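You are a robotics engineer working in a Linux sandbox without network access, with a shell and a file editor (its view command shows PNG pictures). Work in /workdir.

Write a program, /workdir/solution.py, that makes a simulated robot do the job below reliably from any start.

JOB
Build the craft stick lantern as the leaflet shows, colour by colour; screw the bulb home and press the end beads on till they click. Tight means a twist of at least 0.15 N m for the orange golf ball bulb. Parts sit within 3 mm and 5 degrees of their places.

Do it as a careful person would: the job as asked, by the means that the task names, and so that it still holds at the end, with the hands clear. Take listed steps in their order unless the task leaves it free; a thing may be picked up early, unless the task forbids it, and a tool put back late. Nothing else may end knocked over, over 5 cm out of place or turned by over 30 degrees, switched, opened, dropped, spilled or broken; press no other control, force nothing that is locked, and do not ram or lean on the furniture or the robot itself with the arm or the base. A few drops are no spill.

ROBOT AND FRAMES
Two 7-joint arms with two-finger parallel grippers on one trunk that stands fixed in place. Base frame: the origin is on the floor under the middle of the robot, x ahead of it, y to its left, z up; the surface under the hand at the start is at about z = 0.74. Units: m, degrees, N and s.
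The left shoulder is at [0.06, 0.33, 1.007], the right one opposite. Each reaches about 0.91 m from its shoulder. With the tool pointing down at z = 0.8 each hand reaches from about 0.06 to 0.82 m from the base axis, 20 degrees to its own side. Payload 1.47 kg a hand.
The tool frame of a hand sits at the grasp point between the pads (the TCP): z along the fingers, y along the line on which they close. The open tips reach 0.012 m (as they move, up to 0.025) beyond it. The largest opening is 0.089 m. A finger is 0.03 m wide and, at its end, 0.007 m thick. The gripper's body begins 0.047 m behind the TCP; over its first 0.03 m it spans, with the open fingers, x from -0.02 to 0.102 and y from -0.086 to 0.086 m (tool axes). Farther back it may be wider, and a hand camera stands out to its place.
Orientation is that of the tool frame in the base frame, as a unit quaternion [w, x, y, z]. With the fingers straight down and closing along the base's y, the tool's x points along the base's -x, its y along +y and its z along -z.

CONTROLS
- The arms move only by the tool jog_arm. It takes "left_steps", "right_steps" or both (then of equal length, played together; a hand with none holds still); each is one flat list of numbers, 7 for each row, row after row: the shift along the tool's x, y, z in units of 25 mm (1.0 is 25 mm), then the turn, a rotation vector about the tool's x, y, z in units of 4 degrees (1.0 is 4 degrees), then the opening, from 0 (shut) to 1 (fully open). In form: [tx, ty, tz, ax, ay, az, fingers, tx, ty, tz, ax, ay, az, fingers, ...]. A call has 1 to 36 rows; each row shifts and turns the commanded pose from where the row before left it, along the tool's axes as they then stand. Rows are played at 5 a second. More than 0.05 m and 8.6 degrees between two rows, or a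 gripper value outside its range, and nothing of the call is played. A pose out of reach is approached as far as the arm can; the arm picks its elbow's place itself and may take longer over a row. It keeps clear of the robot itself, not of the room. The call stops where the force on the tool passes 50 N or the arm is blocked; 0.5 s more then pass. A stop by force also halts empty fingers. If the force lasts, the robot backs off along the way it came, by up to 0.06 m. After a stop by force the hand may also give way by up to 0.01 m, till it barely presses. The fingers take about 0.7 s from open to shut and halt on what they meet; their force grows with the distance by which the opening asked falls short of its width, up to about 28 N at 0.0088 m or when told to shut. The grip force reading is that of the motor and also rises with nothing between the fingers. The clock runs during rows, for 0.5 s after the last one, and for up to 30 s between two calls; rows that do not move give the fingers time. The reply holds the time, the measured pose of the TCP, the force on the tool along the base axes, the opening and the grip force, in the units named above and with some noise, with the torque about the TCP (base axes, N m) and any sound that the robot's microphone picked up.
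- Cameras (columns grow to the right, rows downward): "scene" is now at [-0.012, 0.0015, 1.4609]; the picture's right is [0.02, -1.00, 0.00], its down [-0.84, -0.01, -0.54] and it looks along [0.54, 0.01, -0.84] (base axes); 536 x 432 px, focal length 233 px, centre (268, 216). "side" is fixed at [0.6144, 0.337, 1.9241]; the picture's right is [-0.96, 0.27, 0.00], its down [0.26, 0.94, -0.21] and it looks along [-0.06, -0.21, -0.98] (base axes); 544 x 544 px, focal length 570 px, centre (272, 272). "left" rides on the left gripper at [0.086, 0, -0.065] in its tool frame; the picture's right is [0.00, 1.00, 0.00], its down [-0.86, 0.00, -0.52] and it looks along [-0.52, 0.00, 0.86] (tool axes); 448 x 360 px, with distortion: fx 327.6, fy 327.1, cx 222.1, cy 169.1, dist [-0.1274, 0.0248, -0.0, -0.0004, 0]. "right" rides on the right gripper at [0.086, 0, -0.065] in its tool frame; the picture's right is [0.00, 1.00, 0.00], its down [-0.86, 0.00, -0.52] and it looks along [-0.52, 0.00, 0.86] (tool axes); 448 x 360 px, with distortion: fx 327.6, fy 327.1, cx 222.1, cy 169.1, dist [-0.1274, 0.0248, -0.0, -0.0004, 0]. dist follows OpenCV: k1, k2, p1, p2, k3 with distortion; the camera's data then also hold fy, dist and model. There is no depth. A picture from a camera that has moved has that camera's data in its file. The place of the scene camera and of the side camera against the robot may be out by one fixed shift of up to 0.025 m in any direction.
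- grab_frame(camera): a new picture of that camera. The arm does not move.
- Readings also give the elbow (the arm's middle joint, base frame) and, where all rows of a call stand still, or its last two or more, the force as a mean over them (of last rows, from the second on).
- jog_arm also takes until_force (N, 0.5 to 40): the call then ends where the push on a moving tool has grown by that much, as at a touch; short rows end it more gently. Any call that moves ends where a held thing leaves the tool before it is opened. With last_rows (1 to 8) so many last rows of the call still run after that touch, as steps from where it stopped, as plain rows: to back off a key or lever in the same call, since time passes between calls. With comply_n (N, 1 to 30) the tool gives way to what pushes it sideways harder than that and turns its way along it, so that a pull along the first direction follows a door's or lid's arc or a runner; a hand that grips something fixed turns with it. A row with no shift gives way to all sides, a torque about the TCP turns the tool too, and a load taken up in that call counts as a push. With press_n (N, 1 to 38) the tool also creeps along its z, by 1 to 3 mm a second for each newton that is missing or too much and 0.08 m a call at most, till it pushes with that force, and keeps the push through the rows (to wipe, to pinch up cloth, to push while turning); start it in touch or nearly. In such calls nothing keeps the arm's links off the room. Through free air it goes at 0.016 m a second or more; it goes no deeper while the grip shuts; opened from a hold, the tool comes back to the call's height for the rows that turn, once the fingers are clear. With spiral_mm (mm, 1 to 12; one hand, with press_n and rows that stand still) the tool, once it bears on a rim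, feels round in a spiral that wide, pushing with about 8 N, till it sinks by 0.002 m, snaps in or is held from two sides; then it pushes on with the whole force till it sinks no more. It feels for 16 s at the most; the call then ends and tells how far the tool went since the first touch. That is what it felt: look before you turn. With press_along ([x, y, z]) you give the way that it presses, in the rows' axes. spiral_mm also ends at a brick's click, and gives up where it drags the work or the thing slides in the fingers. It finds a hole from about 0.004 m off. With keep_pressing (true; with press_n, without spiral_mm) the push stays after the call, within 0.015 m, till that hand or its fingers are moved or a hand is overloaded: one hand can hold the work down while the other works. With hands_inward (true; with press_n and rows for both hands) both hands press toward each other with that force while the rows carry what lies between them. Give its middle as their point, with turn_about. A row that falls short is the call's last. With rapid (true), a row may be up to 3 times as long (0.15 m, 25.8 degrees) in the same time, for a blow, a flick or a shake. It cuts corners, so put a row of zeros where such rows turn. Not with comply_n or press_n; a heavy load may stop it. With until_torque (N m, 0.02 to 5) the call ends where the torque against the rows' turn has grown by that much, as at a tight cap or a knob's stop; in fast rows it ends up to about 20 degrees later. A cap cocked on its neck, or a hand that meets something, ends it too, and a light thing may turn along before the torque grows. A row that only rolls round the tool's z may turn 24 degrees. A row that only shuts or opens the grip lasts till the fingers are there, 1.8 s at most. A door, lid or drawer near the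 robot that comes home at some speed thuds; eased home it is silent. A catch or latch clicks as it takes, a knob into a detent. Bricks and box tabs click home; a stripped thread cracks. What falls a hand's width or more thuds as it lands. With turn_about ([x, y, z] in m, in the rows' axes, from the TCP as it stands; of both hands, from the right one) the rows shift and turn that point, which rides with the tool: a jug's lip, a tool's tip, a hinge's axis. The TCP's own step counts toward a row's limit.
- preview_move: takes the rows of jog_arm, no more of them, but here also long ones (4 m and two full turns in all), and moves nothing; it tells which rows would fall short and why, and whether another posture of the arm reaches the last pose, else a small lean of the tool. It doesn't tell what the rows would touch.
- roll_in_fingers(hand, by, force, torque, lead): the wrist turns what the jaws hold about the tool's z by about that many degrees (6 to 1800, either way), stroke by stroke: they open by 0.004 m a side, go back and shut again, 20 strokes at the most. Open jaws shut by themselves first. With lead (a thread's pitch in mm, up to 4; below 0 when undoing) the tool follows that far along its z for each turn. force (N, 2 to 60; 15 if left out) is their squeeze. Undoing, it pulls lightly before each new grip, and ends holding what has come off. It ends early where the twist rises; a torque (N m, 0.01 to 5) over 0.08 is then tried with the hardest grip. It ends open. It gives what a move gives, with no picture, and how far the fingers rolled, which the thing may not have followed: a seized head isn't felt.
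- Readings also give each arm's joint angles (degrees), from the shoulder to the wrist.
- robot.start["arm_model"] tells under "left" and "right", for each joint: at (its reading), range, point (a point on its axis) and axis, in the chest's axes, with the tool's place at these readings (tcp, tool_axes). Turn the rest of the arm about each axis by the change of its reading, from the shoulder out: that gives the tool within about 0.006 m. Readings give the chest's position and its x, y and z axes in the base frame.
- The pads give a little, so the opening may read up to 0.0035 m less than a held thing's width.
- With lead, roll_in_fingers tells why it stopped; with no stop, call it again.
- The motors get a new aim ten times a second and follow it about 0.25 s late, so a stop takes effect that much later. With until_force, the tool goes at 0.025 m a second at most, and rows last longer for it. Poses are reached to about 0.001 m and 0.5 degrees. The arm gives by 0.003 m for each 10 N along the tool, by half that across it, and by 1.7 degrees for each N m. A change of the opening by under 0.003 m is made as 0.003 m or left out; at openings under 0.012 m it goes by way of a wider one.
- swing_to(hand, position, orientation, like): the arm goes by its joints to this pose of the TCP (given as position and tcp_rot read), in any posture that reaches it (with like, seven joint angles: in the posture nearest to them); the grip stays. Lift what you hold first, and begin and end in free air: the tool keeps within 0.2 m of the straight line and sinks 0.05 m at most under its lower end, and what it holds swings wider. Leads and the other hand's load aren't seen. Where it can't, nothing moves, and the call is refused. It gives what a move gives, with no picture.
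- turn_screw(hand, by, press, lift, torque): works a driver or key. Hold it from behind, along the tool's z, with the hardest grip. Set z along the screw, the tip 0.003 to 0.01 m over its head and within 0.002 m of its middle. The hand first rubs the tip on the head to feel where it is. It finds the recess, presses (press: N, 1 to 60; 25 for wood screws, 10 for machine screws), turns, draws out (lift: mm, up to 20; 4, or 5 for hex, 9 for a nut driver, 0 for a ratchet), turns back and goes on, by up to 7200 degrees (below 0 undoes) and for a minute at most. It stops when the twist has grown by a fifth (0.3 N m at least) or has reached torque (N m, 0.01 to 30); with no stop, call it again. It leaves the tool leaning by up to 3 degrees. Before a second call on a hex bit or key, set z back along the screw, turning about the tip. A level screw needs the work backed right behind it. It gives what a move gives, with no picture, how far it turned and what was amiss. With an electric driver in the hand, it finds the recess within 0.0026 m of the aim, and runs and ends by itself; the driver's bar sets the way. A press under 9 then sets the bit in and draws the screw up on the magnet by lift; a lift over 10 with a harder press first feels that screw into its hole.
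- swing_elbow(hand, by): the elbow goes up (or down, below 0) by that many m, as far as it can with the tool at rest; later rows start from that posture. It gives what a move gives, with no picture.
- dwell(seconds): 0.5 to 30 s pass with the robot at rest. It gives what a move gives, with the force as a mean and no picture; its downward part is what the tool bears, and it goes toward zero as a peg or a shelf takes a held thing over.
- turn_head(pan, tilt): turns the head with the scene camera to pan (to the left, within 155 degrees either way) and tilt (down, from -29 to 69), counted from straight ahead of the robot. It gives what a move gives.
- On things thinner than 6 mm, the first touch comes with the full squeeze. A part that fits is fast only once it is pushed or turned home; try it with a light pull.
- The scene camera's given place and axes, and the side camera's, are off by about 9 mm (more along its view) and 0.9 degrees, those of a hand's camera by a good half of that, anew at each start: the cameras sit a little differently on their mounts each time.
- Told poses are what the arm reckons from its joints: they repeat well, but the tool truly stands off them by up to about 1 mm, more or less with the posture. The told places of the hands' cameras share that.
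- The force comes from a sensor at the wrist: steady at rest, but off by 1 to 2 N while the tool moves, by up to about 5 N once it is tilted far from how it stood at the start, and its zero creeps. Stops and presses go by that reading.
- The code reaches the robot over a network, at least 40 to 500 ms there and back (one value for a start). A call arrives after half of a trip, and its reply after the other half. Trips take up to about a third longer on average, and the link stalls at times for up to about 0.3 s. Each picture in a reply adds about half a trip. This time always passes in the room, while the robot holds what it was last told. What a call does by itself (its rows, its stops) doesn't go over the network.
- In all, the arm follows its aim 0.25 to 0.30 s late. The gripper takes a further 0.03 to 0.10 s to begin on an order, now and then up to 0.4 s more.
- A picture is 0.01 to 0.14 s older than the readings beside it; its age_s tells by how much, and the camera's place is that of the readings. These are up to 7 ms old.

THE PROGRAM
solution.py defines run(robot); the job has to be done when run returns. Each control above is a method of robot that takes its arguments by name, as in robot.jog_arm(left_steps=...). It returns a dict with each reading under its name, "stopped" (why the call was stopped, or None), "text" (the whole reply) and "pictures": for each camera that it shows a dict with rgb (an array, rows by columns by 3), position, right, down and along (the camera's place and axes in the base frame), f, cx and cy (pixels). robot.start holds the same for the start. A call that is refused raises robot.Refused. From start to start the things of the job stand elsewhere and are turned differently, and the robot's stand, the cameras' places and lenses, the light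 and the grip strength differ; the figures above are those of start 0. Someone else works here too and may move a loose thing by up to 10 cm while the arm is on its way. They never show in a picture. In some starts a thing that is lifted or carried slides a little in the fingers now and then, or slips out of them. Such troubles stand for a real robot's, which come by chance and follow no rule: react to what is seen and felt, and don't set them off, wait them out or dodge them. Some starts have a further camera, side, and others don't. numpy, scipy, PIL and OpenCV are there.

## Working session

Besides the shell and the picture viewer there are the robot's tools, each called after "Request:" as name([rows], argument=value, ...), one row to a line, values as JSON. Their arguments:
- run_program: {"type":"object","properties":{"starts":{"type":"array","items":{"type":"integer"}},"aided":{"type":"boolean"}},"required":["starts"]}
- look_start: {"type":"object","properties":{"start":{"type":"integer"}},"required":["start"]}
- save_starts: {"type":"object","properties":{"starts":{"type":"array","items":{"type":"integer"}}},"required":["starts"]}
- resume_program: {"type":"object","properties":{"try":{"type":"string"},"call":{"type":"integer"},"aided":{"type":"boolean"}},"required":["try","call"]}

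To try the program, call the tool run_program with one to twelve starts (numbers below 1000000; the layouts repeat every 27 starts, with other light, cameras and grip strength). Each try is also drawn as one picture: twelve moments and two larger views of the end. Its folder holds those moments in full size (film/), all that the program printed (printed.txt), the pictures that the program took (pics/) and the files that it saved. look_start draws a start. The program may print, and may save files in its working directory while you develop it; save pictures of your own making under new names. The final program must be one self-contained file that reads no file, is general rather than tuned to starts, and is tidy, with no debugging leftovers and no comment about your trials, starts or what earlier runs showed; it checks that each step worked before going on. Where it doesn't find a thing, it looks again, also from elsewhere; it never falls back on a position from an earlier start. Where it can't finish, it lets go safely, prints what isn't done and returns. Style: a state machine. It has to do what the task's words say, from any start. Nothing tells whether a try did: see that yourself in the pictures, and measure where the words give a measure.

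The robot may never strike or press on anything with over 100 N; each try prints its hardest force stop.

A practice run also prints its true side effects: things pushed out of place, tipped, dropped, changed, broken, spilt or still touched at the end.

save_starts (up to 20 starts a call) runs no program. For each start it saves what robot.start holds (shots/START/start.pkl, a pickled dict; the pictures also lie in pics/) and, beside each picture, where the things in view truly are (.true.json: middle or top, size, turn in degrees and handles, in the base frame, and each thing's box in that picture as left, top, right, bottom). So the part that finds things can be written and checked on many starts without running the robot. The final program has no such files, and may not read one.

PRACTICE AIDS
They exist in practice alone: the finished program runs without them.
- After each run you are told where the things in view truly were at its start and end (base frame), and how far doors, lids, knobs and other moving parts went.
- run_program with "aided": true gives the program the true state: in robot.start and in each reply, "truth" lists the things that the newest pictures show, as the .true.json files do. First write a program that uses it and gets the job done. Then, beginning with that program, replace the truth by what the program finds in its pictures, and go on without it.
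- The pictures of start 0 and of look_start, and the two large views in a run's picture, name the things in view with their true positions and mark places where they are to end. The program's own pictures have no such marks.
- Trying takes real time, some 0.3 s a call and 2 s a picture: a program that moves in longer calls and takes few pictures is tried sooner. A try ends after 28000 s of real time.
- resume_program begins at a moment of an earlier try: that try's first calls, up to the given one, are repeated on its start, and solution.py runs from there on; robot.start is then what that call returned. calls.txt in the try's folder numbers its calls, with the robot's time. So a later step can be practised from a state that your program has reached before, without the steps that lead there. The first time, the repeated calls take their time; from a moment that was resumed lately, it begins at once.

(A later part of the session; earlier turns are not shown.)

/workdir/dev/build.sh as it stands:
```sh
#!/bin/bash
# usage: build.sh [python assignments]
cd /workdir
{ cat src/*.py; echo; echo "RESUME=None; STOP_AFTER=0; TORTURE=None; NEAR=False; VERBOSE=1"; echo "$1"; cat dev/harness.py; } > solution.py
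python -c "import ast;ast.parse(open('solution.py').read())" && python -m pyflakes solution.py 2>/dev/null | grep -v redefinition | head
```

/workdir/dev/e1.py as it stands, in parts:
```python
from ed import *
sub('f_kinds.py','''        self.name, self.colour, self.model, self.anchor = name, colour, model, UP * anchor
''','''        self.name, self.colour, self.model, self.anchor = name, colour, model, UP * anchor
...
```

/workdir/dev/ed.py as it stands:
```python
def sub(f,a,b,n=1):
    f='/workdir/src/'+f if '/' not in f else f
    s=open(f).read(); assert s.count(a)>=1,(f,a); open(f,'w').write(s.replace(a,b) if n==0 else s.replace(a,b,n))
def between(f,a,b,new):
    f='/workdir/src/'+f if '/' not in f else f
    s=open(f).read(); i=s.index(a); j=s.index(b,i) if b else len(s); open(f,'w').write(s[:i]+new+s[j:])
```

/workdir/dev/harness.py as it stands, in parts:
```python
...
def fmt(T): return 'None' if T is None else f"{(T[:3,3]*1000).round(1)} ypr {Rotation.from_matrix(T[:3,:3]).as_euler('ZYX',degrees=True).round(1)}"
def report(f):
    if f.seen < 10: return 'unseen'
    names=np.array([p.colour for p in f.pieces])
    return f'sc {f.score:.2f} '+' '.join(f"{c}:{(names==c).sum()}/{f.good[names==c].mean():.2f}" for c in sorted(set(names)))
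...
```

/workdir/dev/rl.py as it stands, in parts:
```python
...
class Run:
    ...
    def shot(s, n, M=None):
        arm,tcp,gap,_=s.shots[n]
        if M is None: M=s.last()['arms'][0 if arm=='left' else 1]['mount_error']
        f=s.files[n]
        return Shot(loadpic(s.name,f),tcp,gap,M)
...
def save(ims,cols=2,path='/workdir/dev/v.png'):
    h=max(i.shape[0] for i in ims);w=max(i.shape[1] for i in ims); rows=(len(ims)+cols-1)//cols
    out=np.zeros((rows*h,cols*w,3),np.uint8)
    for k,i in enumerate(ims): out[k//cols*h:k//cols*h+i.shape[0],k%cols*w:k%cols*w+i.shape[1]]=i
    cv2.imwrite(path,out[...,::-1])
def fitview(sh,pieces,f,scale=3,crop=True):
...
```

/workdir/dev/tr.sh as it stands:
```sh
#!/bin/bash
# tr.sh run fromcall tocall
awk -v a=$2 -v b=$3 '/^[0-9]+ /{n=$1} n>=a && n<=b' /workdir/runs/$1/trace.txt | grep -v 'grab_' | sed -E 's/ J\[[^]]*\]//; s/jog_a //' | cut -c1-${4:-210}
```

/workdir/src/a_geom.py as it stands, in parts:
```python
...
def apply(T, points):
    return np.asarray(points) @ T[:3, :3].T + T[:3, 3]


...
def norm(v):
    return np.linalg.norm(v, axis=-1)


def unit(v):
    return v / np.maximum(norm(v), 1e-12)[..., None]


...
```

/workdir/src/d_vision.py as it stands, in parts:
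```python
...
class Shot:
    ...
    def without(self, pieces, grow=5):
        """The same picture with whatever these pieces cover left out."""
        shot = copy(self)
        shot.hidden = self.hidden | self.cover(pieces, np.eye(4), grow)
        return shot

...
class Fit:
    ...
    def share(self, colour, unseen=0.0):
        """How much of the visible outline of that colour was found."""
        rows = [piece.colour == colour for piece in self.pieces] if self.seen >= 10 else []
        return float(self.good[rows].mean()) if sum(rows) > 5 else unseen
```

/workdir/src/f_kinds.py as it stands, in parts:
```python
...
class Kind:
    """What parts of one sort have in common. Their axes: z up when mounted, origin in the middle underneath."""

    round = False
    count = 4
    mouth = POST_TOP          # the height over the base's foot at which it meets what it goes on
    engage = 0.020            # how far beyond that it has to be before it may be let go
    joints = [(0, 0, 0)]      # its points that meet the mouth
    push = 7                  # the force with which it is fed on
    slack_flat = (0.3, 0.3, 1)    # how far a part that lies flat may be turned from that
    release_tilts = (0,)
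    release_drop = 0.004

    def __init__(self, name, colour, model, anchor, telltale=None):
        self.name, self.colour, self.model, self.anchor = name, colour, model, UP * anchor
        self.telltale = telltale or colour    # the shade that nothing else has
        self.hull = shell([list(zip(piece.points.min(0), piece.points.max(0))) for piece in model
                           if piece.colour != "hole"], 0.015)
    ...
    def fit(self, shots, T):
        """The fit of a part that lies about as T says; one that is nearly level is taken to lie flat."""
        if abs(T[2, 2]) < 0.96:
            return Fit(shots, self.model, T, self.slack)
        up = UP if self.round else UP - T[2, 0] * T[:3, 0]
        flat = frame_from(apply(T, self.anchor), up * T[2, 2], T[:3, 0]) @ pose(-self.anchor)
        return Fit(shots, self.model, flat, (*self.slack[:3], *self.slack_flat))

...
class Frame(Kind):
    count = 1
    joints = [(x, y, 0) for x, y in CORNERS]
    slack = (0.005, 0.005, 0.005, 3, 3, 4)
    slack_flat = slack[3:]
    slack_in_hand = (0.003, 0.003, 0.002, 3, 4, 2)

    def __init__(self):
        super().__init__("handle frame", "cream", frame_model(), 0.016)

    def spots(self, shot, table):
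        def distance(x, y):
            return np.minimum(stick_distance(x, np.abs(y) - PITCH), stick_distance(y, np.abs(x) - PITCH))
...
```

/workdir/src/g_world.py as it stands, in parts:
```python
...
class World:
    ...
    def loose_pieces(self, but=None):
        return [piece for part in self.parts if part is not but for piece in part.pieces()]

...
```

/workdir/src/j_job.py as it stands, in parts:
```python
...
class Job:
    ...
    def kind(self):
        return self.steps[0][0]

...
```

```bash
cd /workdir; dev/tr.sh 034_start93 186 390 190 | grep -v "^[0-9]* \(swing\|jog_a\|right=\|left_=\)" | head -100
```

```text
== recover handle frame call 186 t 333.3 tries 0
== take_stock handle frame call 187 t 334.1 tries 0
== make_out handle frame call 187 t 334.1 tries 0
  stray None
== search handle frame call 199 t 348.4 tries 1
== choose handle frame call 202 t 365.5 tries 1
== inspect handle frame call 202 t 365.5 tries 1
  part [ 638.9 -283.9  741.7] ypr [ 3.6  1.1 -0.9] axis [0.02 0.02 1.  ]
== pick handle frame call 208 t 373.5 tries 1
  pickplan [ 0.639 -0.284  0.758] 0.0 right True [-0.02 -0.02 -1.  ]
!! pick the fingers meet something beside the handle frame
== recover handle frame call 214 t 383.5 tries 2
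== take_stock handle frame call 216 t 385.8 tries 2
== choose handle frame call 219 t 387.9 tries 2
== inspect handle frame call 219 t 387.9 tries 2
  part [ 639.5 -286.   752.8] ypr [  3.6   0.  -10.3] axis [-0.01  0.18  0.98]
== pick handle frame call 225 t 396.6 tries 2
  pickplan [ 0.639 -0.283  0.769] 1.2 right True [ 0.01 -0.18 -0.98]
!! pick the handle frame is not where it was
== recover handle frame call 233 t 406.4 tries 3
== take_stock handle frame call 235 t 409.4 tries 3
== choose handle frame call 238 t 411.5 tries 3
== inspect handle frame call 238 t 411.5 tries 3
  part [ 639.1 -286.5  753. ] ypr [  3.7  -0.1 -10.6] axis [-0.01  0.18  0.98]
== pick handle frame call 245 t 421.4 tries 3
  pickplan [ 0.639 -0.284  0.769] 2.0 right True [ 0.01 -0.18 -0.98]
!! pick the handle frame is not where it was
== recover handle frame call 249 t 428.2 tries 4
== take_stock handle frame call 251 t 430.3 tries 4
== choose handle frame call 254 t 432.4 tries 4
== inspect handle frame call 254 t 432.4 tries 4
  part [ 639.7 -286.2  752.3] ypr [  3.6  -0.  -10.6] axis [-0.01  0.18  0.98]
== pick handle frame call 260 t 440.5 tries 4
  pickplan [ 0.64  -0.283  0.768] 2.0 right True [ 0.01 -0.18 -0.98]
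!! pick the handle frame is not where it was
== recover handle frame call 264 t 446.3 tries 5
== take_stock handle frame call 266 t 448.4 tries 5
== choose handle frame call 269 t 450.3 tries 5
== inspect handle frame call 269 t 450.3 tries 5
  part [ 641.  -286.   754.9] ypr [ 3.4 -0.6 -9.2] axis [-0.02  0.16  0.99]
== make_out handle frame call 275 t 458.6 tries 5
  stray [-215.8  -69.    11.9] ypr [-111.7    0.1  -10.8]
== pick handle frame call 288 t 477.4 tries 6
  pickplan [ 0.639 -0.283  0.768] 2.0 right True [ 0.01 -0.19 -0.98]
!! pick the handle frame is not where it was
== recover handle frame call 293 t 498.2 tries 7
== take_stock handle frame call 295 t 500.3 tries 7
== choose handle frame call 298 t 502.5 tries 7
== inspect handle frame call 298 t 502.5 tries 7
  part [ 639.1 -285.6  753.3] ypr [  3.6   0.  -10.3] axis [-0.01  0.18  0.98]
== make_out handle frame call 304 t 511.8 tries 7
  stray [-215.7  -69.2   11.6] ypr [-111.7    0.2  -10.7]
== pick handle frame call 317 t 528.6 tries 8
  pickplan [ 0.639 -0.283  0.768] 2.0 right True [ 0.01 -0.19 -0.98]
!! pick the handle frame is not where it was
== recover handle frame call 321 t 548.7 tries 9
== take_stock handle frame call 322 t 549.8 tries 9
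== choose handle frame call 325 t 551.9 tries 9
== inspect handle frame call 325 t 551.9 tries 9
  part [ 639.4 -286.3  753. ] ypr [  3.6   0.1 -10.7] axis [-0.01  0.19  0.98]
== pick handle frame call 331 t 560.1 tries 9
  pickplan [ 0.639 -0.283  0.769] 1.8 right True [-0.33 -0.2  -0.92]
!! pick the handle frame is not where it was
== recover handle frame call 335 t 567.3 tries 10
== take_stock handle frame call 337 t 569.3 tries 10
== choose handle frame call 340 t 571.4 tries 10
== inspect handle frame call 340 t 571.4 tries 10
  part [ 640.  -286.1  753.6] ypr [  3.7  -0.2 -11.1] axis [-0.02  0.19  0.98]
== make_out handle frame call 346 t 580.6 tries 10
  stray [-215.9  -69.3   11.8] ypr [-111.7    0.1  -10.9]
== pick handle frame call 358 t 595.7 tries 11
  pickplan [ 0.64  -0.283  0.768] 2.0 right True [ 0.01 -0.19 -0.98]
!! pick the handle frame is not where it was
== recover handle frame call 362 t 616.5 tries 12
== take_stock handle frame call 363 t 617.5 tries 12
== choose handle frame call 366 t 619.7 tries 12
== inspect handle frame call 366 t 619.7 tries 12
  part [ 639.2 -286.2  751.9] ypr [ 3.1  1.1 -9.3] axis [0.01 0.16 0.99]
== pick handle frame call 372 t 628.0 tries 12
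  pickplan [ 0.639 -0.284  0.768] 0.8 right True [ 0.33 -0.13 -0.93]
  held [-16.6   0.9  57.2] ypr [  0.  -18.7 178.5] world [ 638.7 -286.5  801.9] ypr [  3.5  -0.1 -10.8] rel [-215.9  -68.2   61.4] ypr [-111.8    0.1  -10.8]
== route handle frame call 384 t 642.1 tries 12
  choice 0.1 [ 486.2 -122.9  917.8] ypr [ 114.9  -18.7 -178.6]
== mount handle frame call 384 t 642.1 tries 12
== recover handle frame call 387 t 654.4 tries 0
== take_stock handle frame call 388 t 655.2 tries 0
== choose handle frame call 390 t 656.1 tries 0
== inspect handle frame call 390 t 656.1 tries 0
```

```bash
cd /workdir/dev; cat > t72.py <<'E'
from rl import *
r=Run('034_start93')
ks=sorted(r.shots); print([k for k in ks if 224<k<365])
ims=[]
for call,n in ((245,249),(260,264),(288,293),(331,335)):
    job=r.job(call,'pick'); p=job.part; sh=r.shot(n).without(job.world.loose_pieces(but=p))
    f=p.kind.fit([sh],p.pose)
    moved = apply(f.pose, p.kind.anchor) - p.middle
    print(n, report(f), f.support, f.share('cream',1), f.share('hole',1), norm(np.cross(moved, unit(p.middle - sh.eye))), moved.round(4), fmt(f.pose))
    ims.append(fitview(sh,p.kind.model,f,1.5,False))
save(ims,2)
E
python t72.py; cat ../src/d_vision.py
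```

```text
[225, 229, 233, 238, 241, 245, 249, 254, 257, 260, 264, 269, 272, 275, 278, 281, 284, 288, 293, 298, 301, 304, 307, 310, 314, 317, 321, 325, 328, 331, 335, 340, 343, 346, 349, 352, 355, 358, 362]
249 cream:354/0.63/+0.09 foot:3/0.00/+0.00 hole:24/0.08/-0.26 0.5931758530183727 0.632768361581921 0.08333333333333333 0.0015442867785248166 [ 0.0013 -0.0011  0.001 ] [ 640.7 -286.   753.8] ypr [ 3.54 -1.35 -4.74]
264 cream:473/0.53/+0.02 foot:2/0.00/+0.00 hole:24/0.12/-0.20 0.5050100200400801 0.5264270613107822 0.125 0.0022959614976039316 [ 0.0005 -0.0022  0.001 ] [ 641.  -285.9  753.1] ypr [ 3.11 -3.29 -1.87]
293 cream:351/0.60/-0.00 foot:2/0.00/+0.00 hole:24/0.17/+0.39 0.5649867374005305 0.5954415954415955 0.16666666666666666 0.002576869595677868 [ 0.0007 -0.0023  0.0023] [ 640.9 -286.1  754.4] ypr [ 3.22 -2.85 -2.3 ]
335 cream:364/0.53/-0.02 foot:5/0.40/+0.32 hole:20/0.05/+0.30 0.5012853470437018 0.5274725274725275 0.05 0.003426247899421541 [-0.0017 -0.003   0.0007] [ 637.8 -286.9  753.5] ypr [ 3.72 -0.47 -2.22]


# ---------------------------------------------------------------- pictures

MOUNT = pose((0.086, 0, -0.065), np.array([[0, 1, 0], [-0.8563, 0, -0.5165], [-0.5165, 0, 0.8563]]).T)


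class Shot:
    """A picture of a hand camera, with its geometry."""

    def __init__(self, picture, tcp, gap, mount_error):
        axes = np.column_stack([picture["right"], picture["down"], picture["along"]])
        self.tool = pose(tcp, Rotation.from_matrix(axes @ MOUNT[:3, :3].T).as_matrix())
        self.remount(mount_error)
        self.focal = np.array([picture["f"], picture.get("fy", picture["f"])])
        self.centre = np.array([picture["cx"], picture["cy"]])
        self.dist = np.array(picture.get("dist", np.zeros(5)), float)
        self.rgb = picture["rgb"].astype(np.float32)
        self.size = self.rgb.shape[:2]
        self.smooth = cv2.GaussianBlur(self.rgb, (0, 0), 0.6)
        self.hidden = self.cover([Piece(corners(box)) for box in finger_boxes(gap)], self.tool, grow=9)
        self.colours = colour_maps(self.smooth, ~self.hidden)

    def remount(self, mount_error):
        self.camera = self.tool @ MOUNT @ mount_error

    def without(self, pieces, grow=5):
        """The same picture with whatever these pieces cover left out."""
        shot = copy(self)
        shot.hidden = self.hidden | self.cover(pieces, np.eye(4), grow)
        return shot

    def shows(self, points, margin=4):
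        """Which of the points are in the picture and not hidden."""
        pixels = self.project(points)
        columns, rows = np.clip(np.round(pixels).astype(int), 0, np.array(self.size[::-1]) - 1).T
        return self.inside(pixels, margin) & ~self.hidden[rows, columns].T & (self.rays(points)[1] > 0.03)

    @property
    def eye(self):
        return self.camera[:3, 3]

    def rays(self, points, camera=None):
        """Points as undistorted picture coordinates, and their depths."""
        local = apply(inv(self.camera if camera is None else camera), points)
        return local[..., :2] / np.maximum(local[..., 2:], 0.01), local[..., 2]

    def distort(self, xy):
        k1, k2, p1, p2, k3 = self.dist
        x, y = xy[..., 0], xy[..., 1]
        r2 = np.minimum(x * x + y * y, 1.5)
        scale = 1 + r2 * (k1 + r2 * (k2 + r2 * k3))
        tangential = np.stack([2 * p1 * x * y + p2 * (r2 + 2 * x * x), p1 * (r2 + 2 * y * y) + 2 * p2 * x * y], -1)
        return (xy * scale[..., None] + tangential) * self.focal + self.centre

    def project(self, points, camera=None):
        return self.distort(self.rays(points, camera)[0])

    def direction(self, pixels):
        pixels = np.asarray(pixels, float)
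        xy = (pixels - self.centre) / self.focal
        for _ in range(12):
            xy = xy + (pixels - self.distort(xy)) / self.focal
        return unit(np.concatenate([xy, np.ones_like(xy[..., :1])], -1) @ self.camera[:3, :3].T)

    def on_level(self, pixels, z):
        d = self.direction(pixels)
        return self.eye + d * ((z - self.eye[2]) / np.minimum(d[..., 2], -0.05))[..., None]

    def inside(self, pixels, margin=0):
        return np.all((pixels >= margin) & (pixels <= np.array(self.size[::-1]) - 1 - margin), -1)

    def cover(self, pieces, T, grow=1):
        """The pixels that a model at T covers."""
        mask = (self.draw(pieces, T)[0] >= 0).astype(np.uint8)
        return cv2.dilate(mask, cv2.getStructuringElement(cv2.MORPH_ELLIPSE, (grow, grow))) > 0

    def draw(self, pieces, T):
        """Paints the pieces far to near: the picture of their ranks, and each one's outline in its model."""
        eye = apply(inv(T), self.eye)
        shown = [piece for piece in pieces if piece.views[0] <= abs(unit(eye - piece.middle)[2]) <= piece.views[1]]
        order = sorted(shown, key=lambda piece: -abs(eye[2] - piece.middle[2]) - 0.002 * norm(eye - piece.middle))
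        ranks, outlines = np.full(self.size, -1, np.int16), []
        for rank, piece in enumerate(order):
            xy, depth = self.rays(apply(T, piece.points))
            if depth.min() < 0.012 or np.abs(xy).min(0).max() > 3:
                outlines.append((piece, None, None))
                continue
            hull = cv2.convexHull((xy * 1000).astype(np.float32), returnPoints=False)[:, 0]
            hull = np.append(hull, hull[0])
            run = np.append(0, np.cumsum(norm(np.diff(xy[hull], axis=0)) + 1e-9)) * self.focal[0]
            count = int(np.clip(run[-1] / 3, 12, 400))
            at = (np.arange(count) + 0.5) * run[-1] / count
            points = np.column_stack([np.interp(at, run, piece.points[hull, k]) for k in range(3)])
            pixels = self.project(apply(T, points))
            cv2.fillPoly(ranks, [np.round(np.clip(pixels, -2000, 2000) * 16).astype(np.int32)], rank, shift=4)
            outlines.append((piece, points, pixels))
        return ranks, outlines

    def edges(self, pieces, T):
        """The visible outline of a model at T: model points, outward normals in the picture, and pieces."""
        ranks, outlines = self.draw(pieces, T)
        names = np.array([piece.colour for piece, _, _ in outlines] + [""])
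        found = []
        for rank, (piece, points, pixels) in enumerate(outlines):
            if points is None or piece.weight == 0:
                continue
            tangent = unit(np.roll(pixels, -1, 0) - np.roll(pixels, 1, 0))
            normal = np.column_stack([tangent[:, 1], -tangent[:, 0]])
            keep = self.inside(pixels, 5)
            points, pixels, normal = points[keep], pixels[keep], normal[keep]
            within, beyond = (ranks[tuple(np.round(pixels + d * normal).astype(int).T[::-1])] for d in (-1.5, 2.0))
            keep = (within <= rank) & (beyond < rank) & (names[beyond] != piece.colour)
            keep &= ~self.hidden[tuple(np.round(pixels).astype(int).T[::-1])]
            found.append((points[keep], normal[keep], np.full(keep.sum(), piece)))
        if not found:
            return np.zeros((0, 3)), np.zeros((0, 2)), np.zeros(0, object)
        return tuple(np.concatenate(column) for column in zip(*found))


def sample(image, pixels):
    pixels = pixels.astype(np.float32)
    return cv2.remap(image, pixels[..., 0], pixels[..., 1], cv2.INTER_LINEAR, borderMode=cv2.BORDER_REPLICATE)


def ramp(value, low, high):
    return np.clip((value - low) / (high - low), 0, 1)


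def colour_maps(rgb, visible):
    """How much each pixel looks like each of the kit's colours, from 0 to 1."""
    top = rgb.max(2)
    grey = visible & (top - rgb.min(2) < 0.2 * top) & (top > 50) & (top < 240)
    cast = np.median(rgb[grey], 0) if grey.mean() > 0.05 else np.ones(3)
    balanced = rgb * np.clip(cast.mean() / cast * (0.97, 1.0, 1.02), 0.88, 1.12).astype(np.float32)
    hue, strength, value = cv2.split(cv2.cvtColor(balanced / 255, cv2.COLOR_RGB2HSV))

    def near(centre, width, edge):
        return ramp(np.abs(wrap(hue - centre)), width + edge, width)

    lit = ramp(value, 0.06, 0.14)
    return {
        "red": near(0, 8, 5) * ramp(strength, 0.35, 0.5) * lit,
        "green": near(125, 30, 20) * ramp(strength, 0.25, 0.4) * lit,
        "yellow": near(51, 7, 4) * ramp(strength, 0.52, 0.66) * ramp(value, 0.15, 0.3),
        "blue": near(220, 15, 12) * ramp(strength, 0.35, 0.55) * ramp(value, 0.04, 0.1),
        "orange": near(29, 7, 5) * ramp(strength, 0.55, 0.7) * lit,
        "bright orange": near(28, 7, 5) * ramp(strength, 0.6, 0.74) * ramp(value, 0.38, 0.52),
        "brown": near(20, 8, 6) * ramp(strength, 0.25, 0.38) * ramp(value, 0.8, 0.65) * lit,
        "cream": near(38, 14, 12) * ramp(strength, 0.04, 0.09) * ramp(strength, 0.36, 0.28) * ramp(value, 0.3, 0.45),
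        "grey": ramp(strength, 0.24, 0.16) * lit,
        "board": near(39, 6, 3) * ramp(strength, 0.16, 0.24) * ramp(strength, 0.68, 0.6) * lit,
        "coloured": ramp(strength, 0.25, 0.35) * lit,
    }


# how many pixels within its outline a colour may first show; glossy rims mirror their surroundings
VIVID = {"red": (1, 2), "green": (1, 2), "yellow": (1, 2), "blue": (2, 4), "orange": (2, 5, 9)}


def edge_strength(shot, pixels, normals, pieces, offsets):
    """How much the picture looks like each outline point at the offsets along its normal."""
    line = pixels[:, None] + normals[:, None] * offsets[:, None]
    out, along = normals[:, None], normals[:, None, ::-1] * (1, -1)
    step = sum(sample(shot.smooth, line + 0.8 * out + k * along) - sample(shot.smooth, line - 0.8 * out + k * along)
               for k in (-0.8, 0.8))
    contrast = norm(step) / 2
    belief = contrast / (contrast + 25) * ramp(contrast, 3, 8)
    names = np.array([piece.colour for piece in pieces])
    for name in set(names) & set(VIVID):
        rows = names == name
        beyond, *within = (sample(shot.colours[name], line[rows] - d * out[rows]) for d in (-3, *VIVID[name]))
        belief[rows] *= (0.1 + 0.9 * np.max(within, 0)) * (1 - 0.7 * beyond)
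    rows = names == "hole"
    belief[rows] *= np.where(step[rows].sum(2) > 0, 1, 0.2)
    return contrast, belief


class Fit:
    """A model's pose fitted to its outline in one or more pictures."""

    def __init__(self, shots, pieces, T, slack, reaches=(7, 5, 3, 2.5, 2)):
        """slack: how far T may be off, along (m) and about (degrees) its own axes."""
        self.shots, self.pose, self.support, self.score, self.seen = shots, T, 0.0, 0.0, 0
        prior = 1 / np.concatenate([slack[:3], np.radians(slack[3:])])
        change = np.zeros(6)
        for reach in reaches:
            matches = [self.match(shot, pieces, reach) for shot in shots]
            self.seen = sum(len(match[1]) for match in matches)
            if self.seen < 10:
                return

            def residuals(v):
                return np.concatenate([np.sum((shot.project(apply(T @ twist(v), points)) - target) * normals, 1)
                                       for shot, points, normals, target, _, _ in matches])

            belief = np.concatenate([match[4] for match in matches])
            self.pieces = np.concatenate([match[5] for match in matches])
            trust = belief * [piece.weight for piece in self.pieces]
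            r = residuals(change)
            J = np.column_stack([residuals(change + d) - r for d in np.eye(6) * 1e-5]) / 1e-5
            step = np.zeros(6)
            for scale in (reach, reach / 2, reach / 3.5):
                w = trust / (1 + ((r + J @ step) / scale) ** 2) ** 2
                H = J.T @ (J * w[:, None]) + np.diag(prior ** 2)
                step = -np.linalg.solve(H, J.T @ (w * r) + prior ** 2 * change)
            change = change + step
            self.pose, self.misses = T @ twist(change), r + J @ step
        self.good = (np.abs(self.misses) < 1.2) & (belief > 0.12)
        self.support = float(self.good.mean())
        self.score = float(np.sum(belief / (1 + (self.misses / 0.7) ** 2)) / (self.seen + 10))

    def match(self, shot, pieces, reach):
        points, normals, owners = shot.edges(pieces, self.pose)
        if not len(points):
            return shot, points, normals, normals, np.zeros(0), owners
        pixels = shot.project(apply(self.pose, points))
        offsets = np.arange(-reach - 0.5, reach + 0.6, 0.5)
        contrast, belief = edge_strength(shot, pixels, normals, owners, offsets)
        before, at, after = contrast[:, :-2], contrast[:, 1:-1], contrast[:, 2:]
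        belief = belief[:, 1:-1] * (at >= before) * (at > after)
        best = (np.arange(len(points)), np.argmax(belief * np.exp(-0.5 * (offsets[1:-1] / reach) ** 2), 1))
        fine = 0.25 * (after - before)[best] / np.maximum(2 * at - before - after, 1e-3)[best]
        target = pixels + normals * (offsets[1:-1][best[1]] + np.clip(fine, -0.3, 0.3))[:, None]
        return shot, points, normals, target, belief[best], owners

    def share(self, colour, unseen=0.0):
        """How much of the visible outline of that colour was found."""
        rows = [piece.colour == colour for piece in self.pieces] if self.seen >= 10 else []
        return float(self.good[rows].mean()) if sum(rows) > 5 else unseen
```

```bash
cd /workdir/dev; cat > e9.py <<'E'
from ed import *
sub('f_kinds.py','''    slack_flat = (0.3, 0.3, 1)    # how far''','''    level = 0.96              # the cosine of the tilt up to which it is taken to lie flat
    slack_flat = (0.3, 0.3, 1)    # how far''')
sub('f_kinds.py','''        if abs(T[2, 2]) < 0.96:
''','''        if abs(T[2, 2]) < self.level:
''')
sub('f_kinds.py','''    slack = (0.005, 0.005, 0.005, 3, 3, 4)
''','''    level = 0.997
    slack = (0.005, 0.005, 0.005, 3, 3, 4)
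''')
E
python e9.py; sed -i 's/for call,n in/for call,n in/' t72.py; python t72.py | tail -4; ./build.sh ""; cp -r ../src ../bak/src_035
```

```text
249 cream:375/1.00/-0.33 foot:5/0.80/-0.02 hole:21/0.62/+0.35 0.9750623441396509 0.9973333333333333 0.6190476190476191 0.0010714200186072282 [0.0009 0.0007 0.0001] [ 640.  -285.9  753.1] ypr [  3.6    0.13 -11.08]
264 cream:498/1.00/-0.21 foot:5/0.80/-0.35 hole:24/0.67/-0.22 0.9829222011385199 1.0 0.6666666666666666 0.00024497680894063187 [0.0001 0.0003 0.0006] [ 639.9 -286.   752.9] ypr [  3.66  -0.01 -11.04]
293 cream:374/1.00/-0.28 foot:6/0.83/+0.10 hole:16/0.81/+0.25 0.98989898989899 1.0 0.8125 0.00015855300616001127 [0.0002 0.0002 0.0008] [ 639.7 -286.   753.1] ypr [  3.63   0.08 -11.09]
335 cream:382/0.84/-0.21 foot:10/0.90/-0.51 hole:12/0.33/+0.21 0.8292079207920792 0.8429319371727748 0.3333333333333333 0.0009912687808452353 [-0.0011  0.0002  0.    ] [ 638.6 -286.2  753.1] ypr [  3.52  -0.84 -11.28]
```

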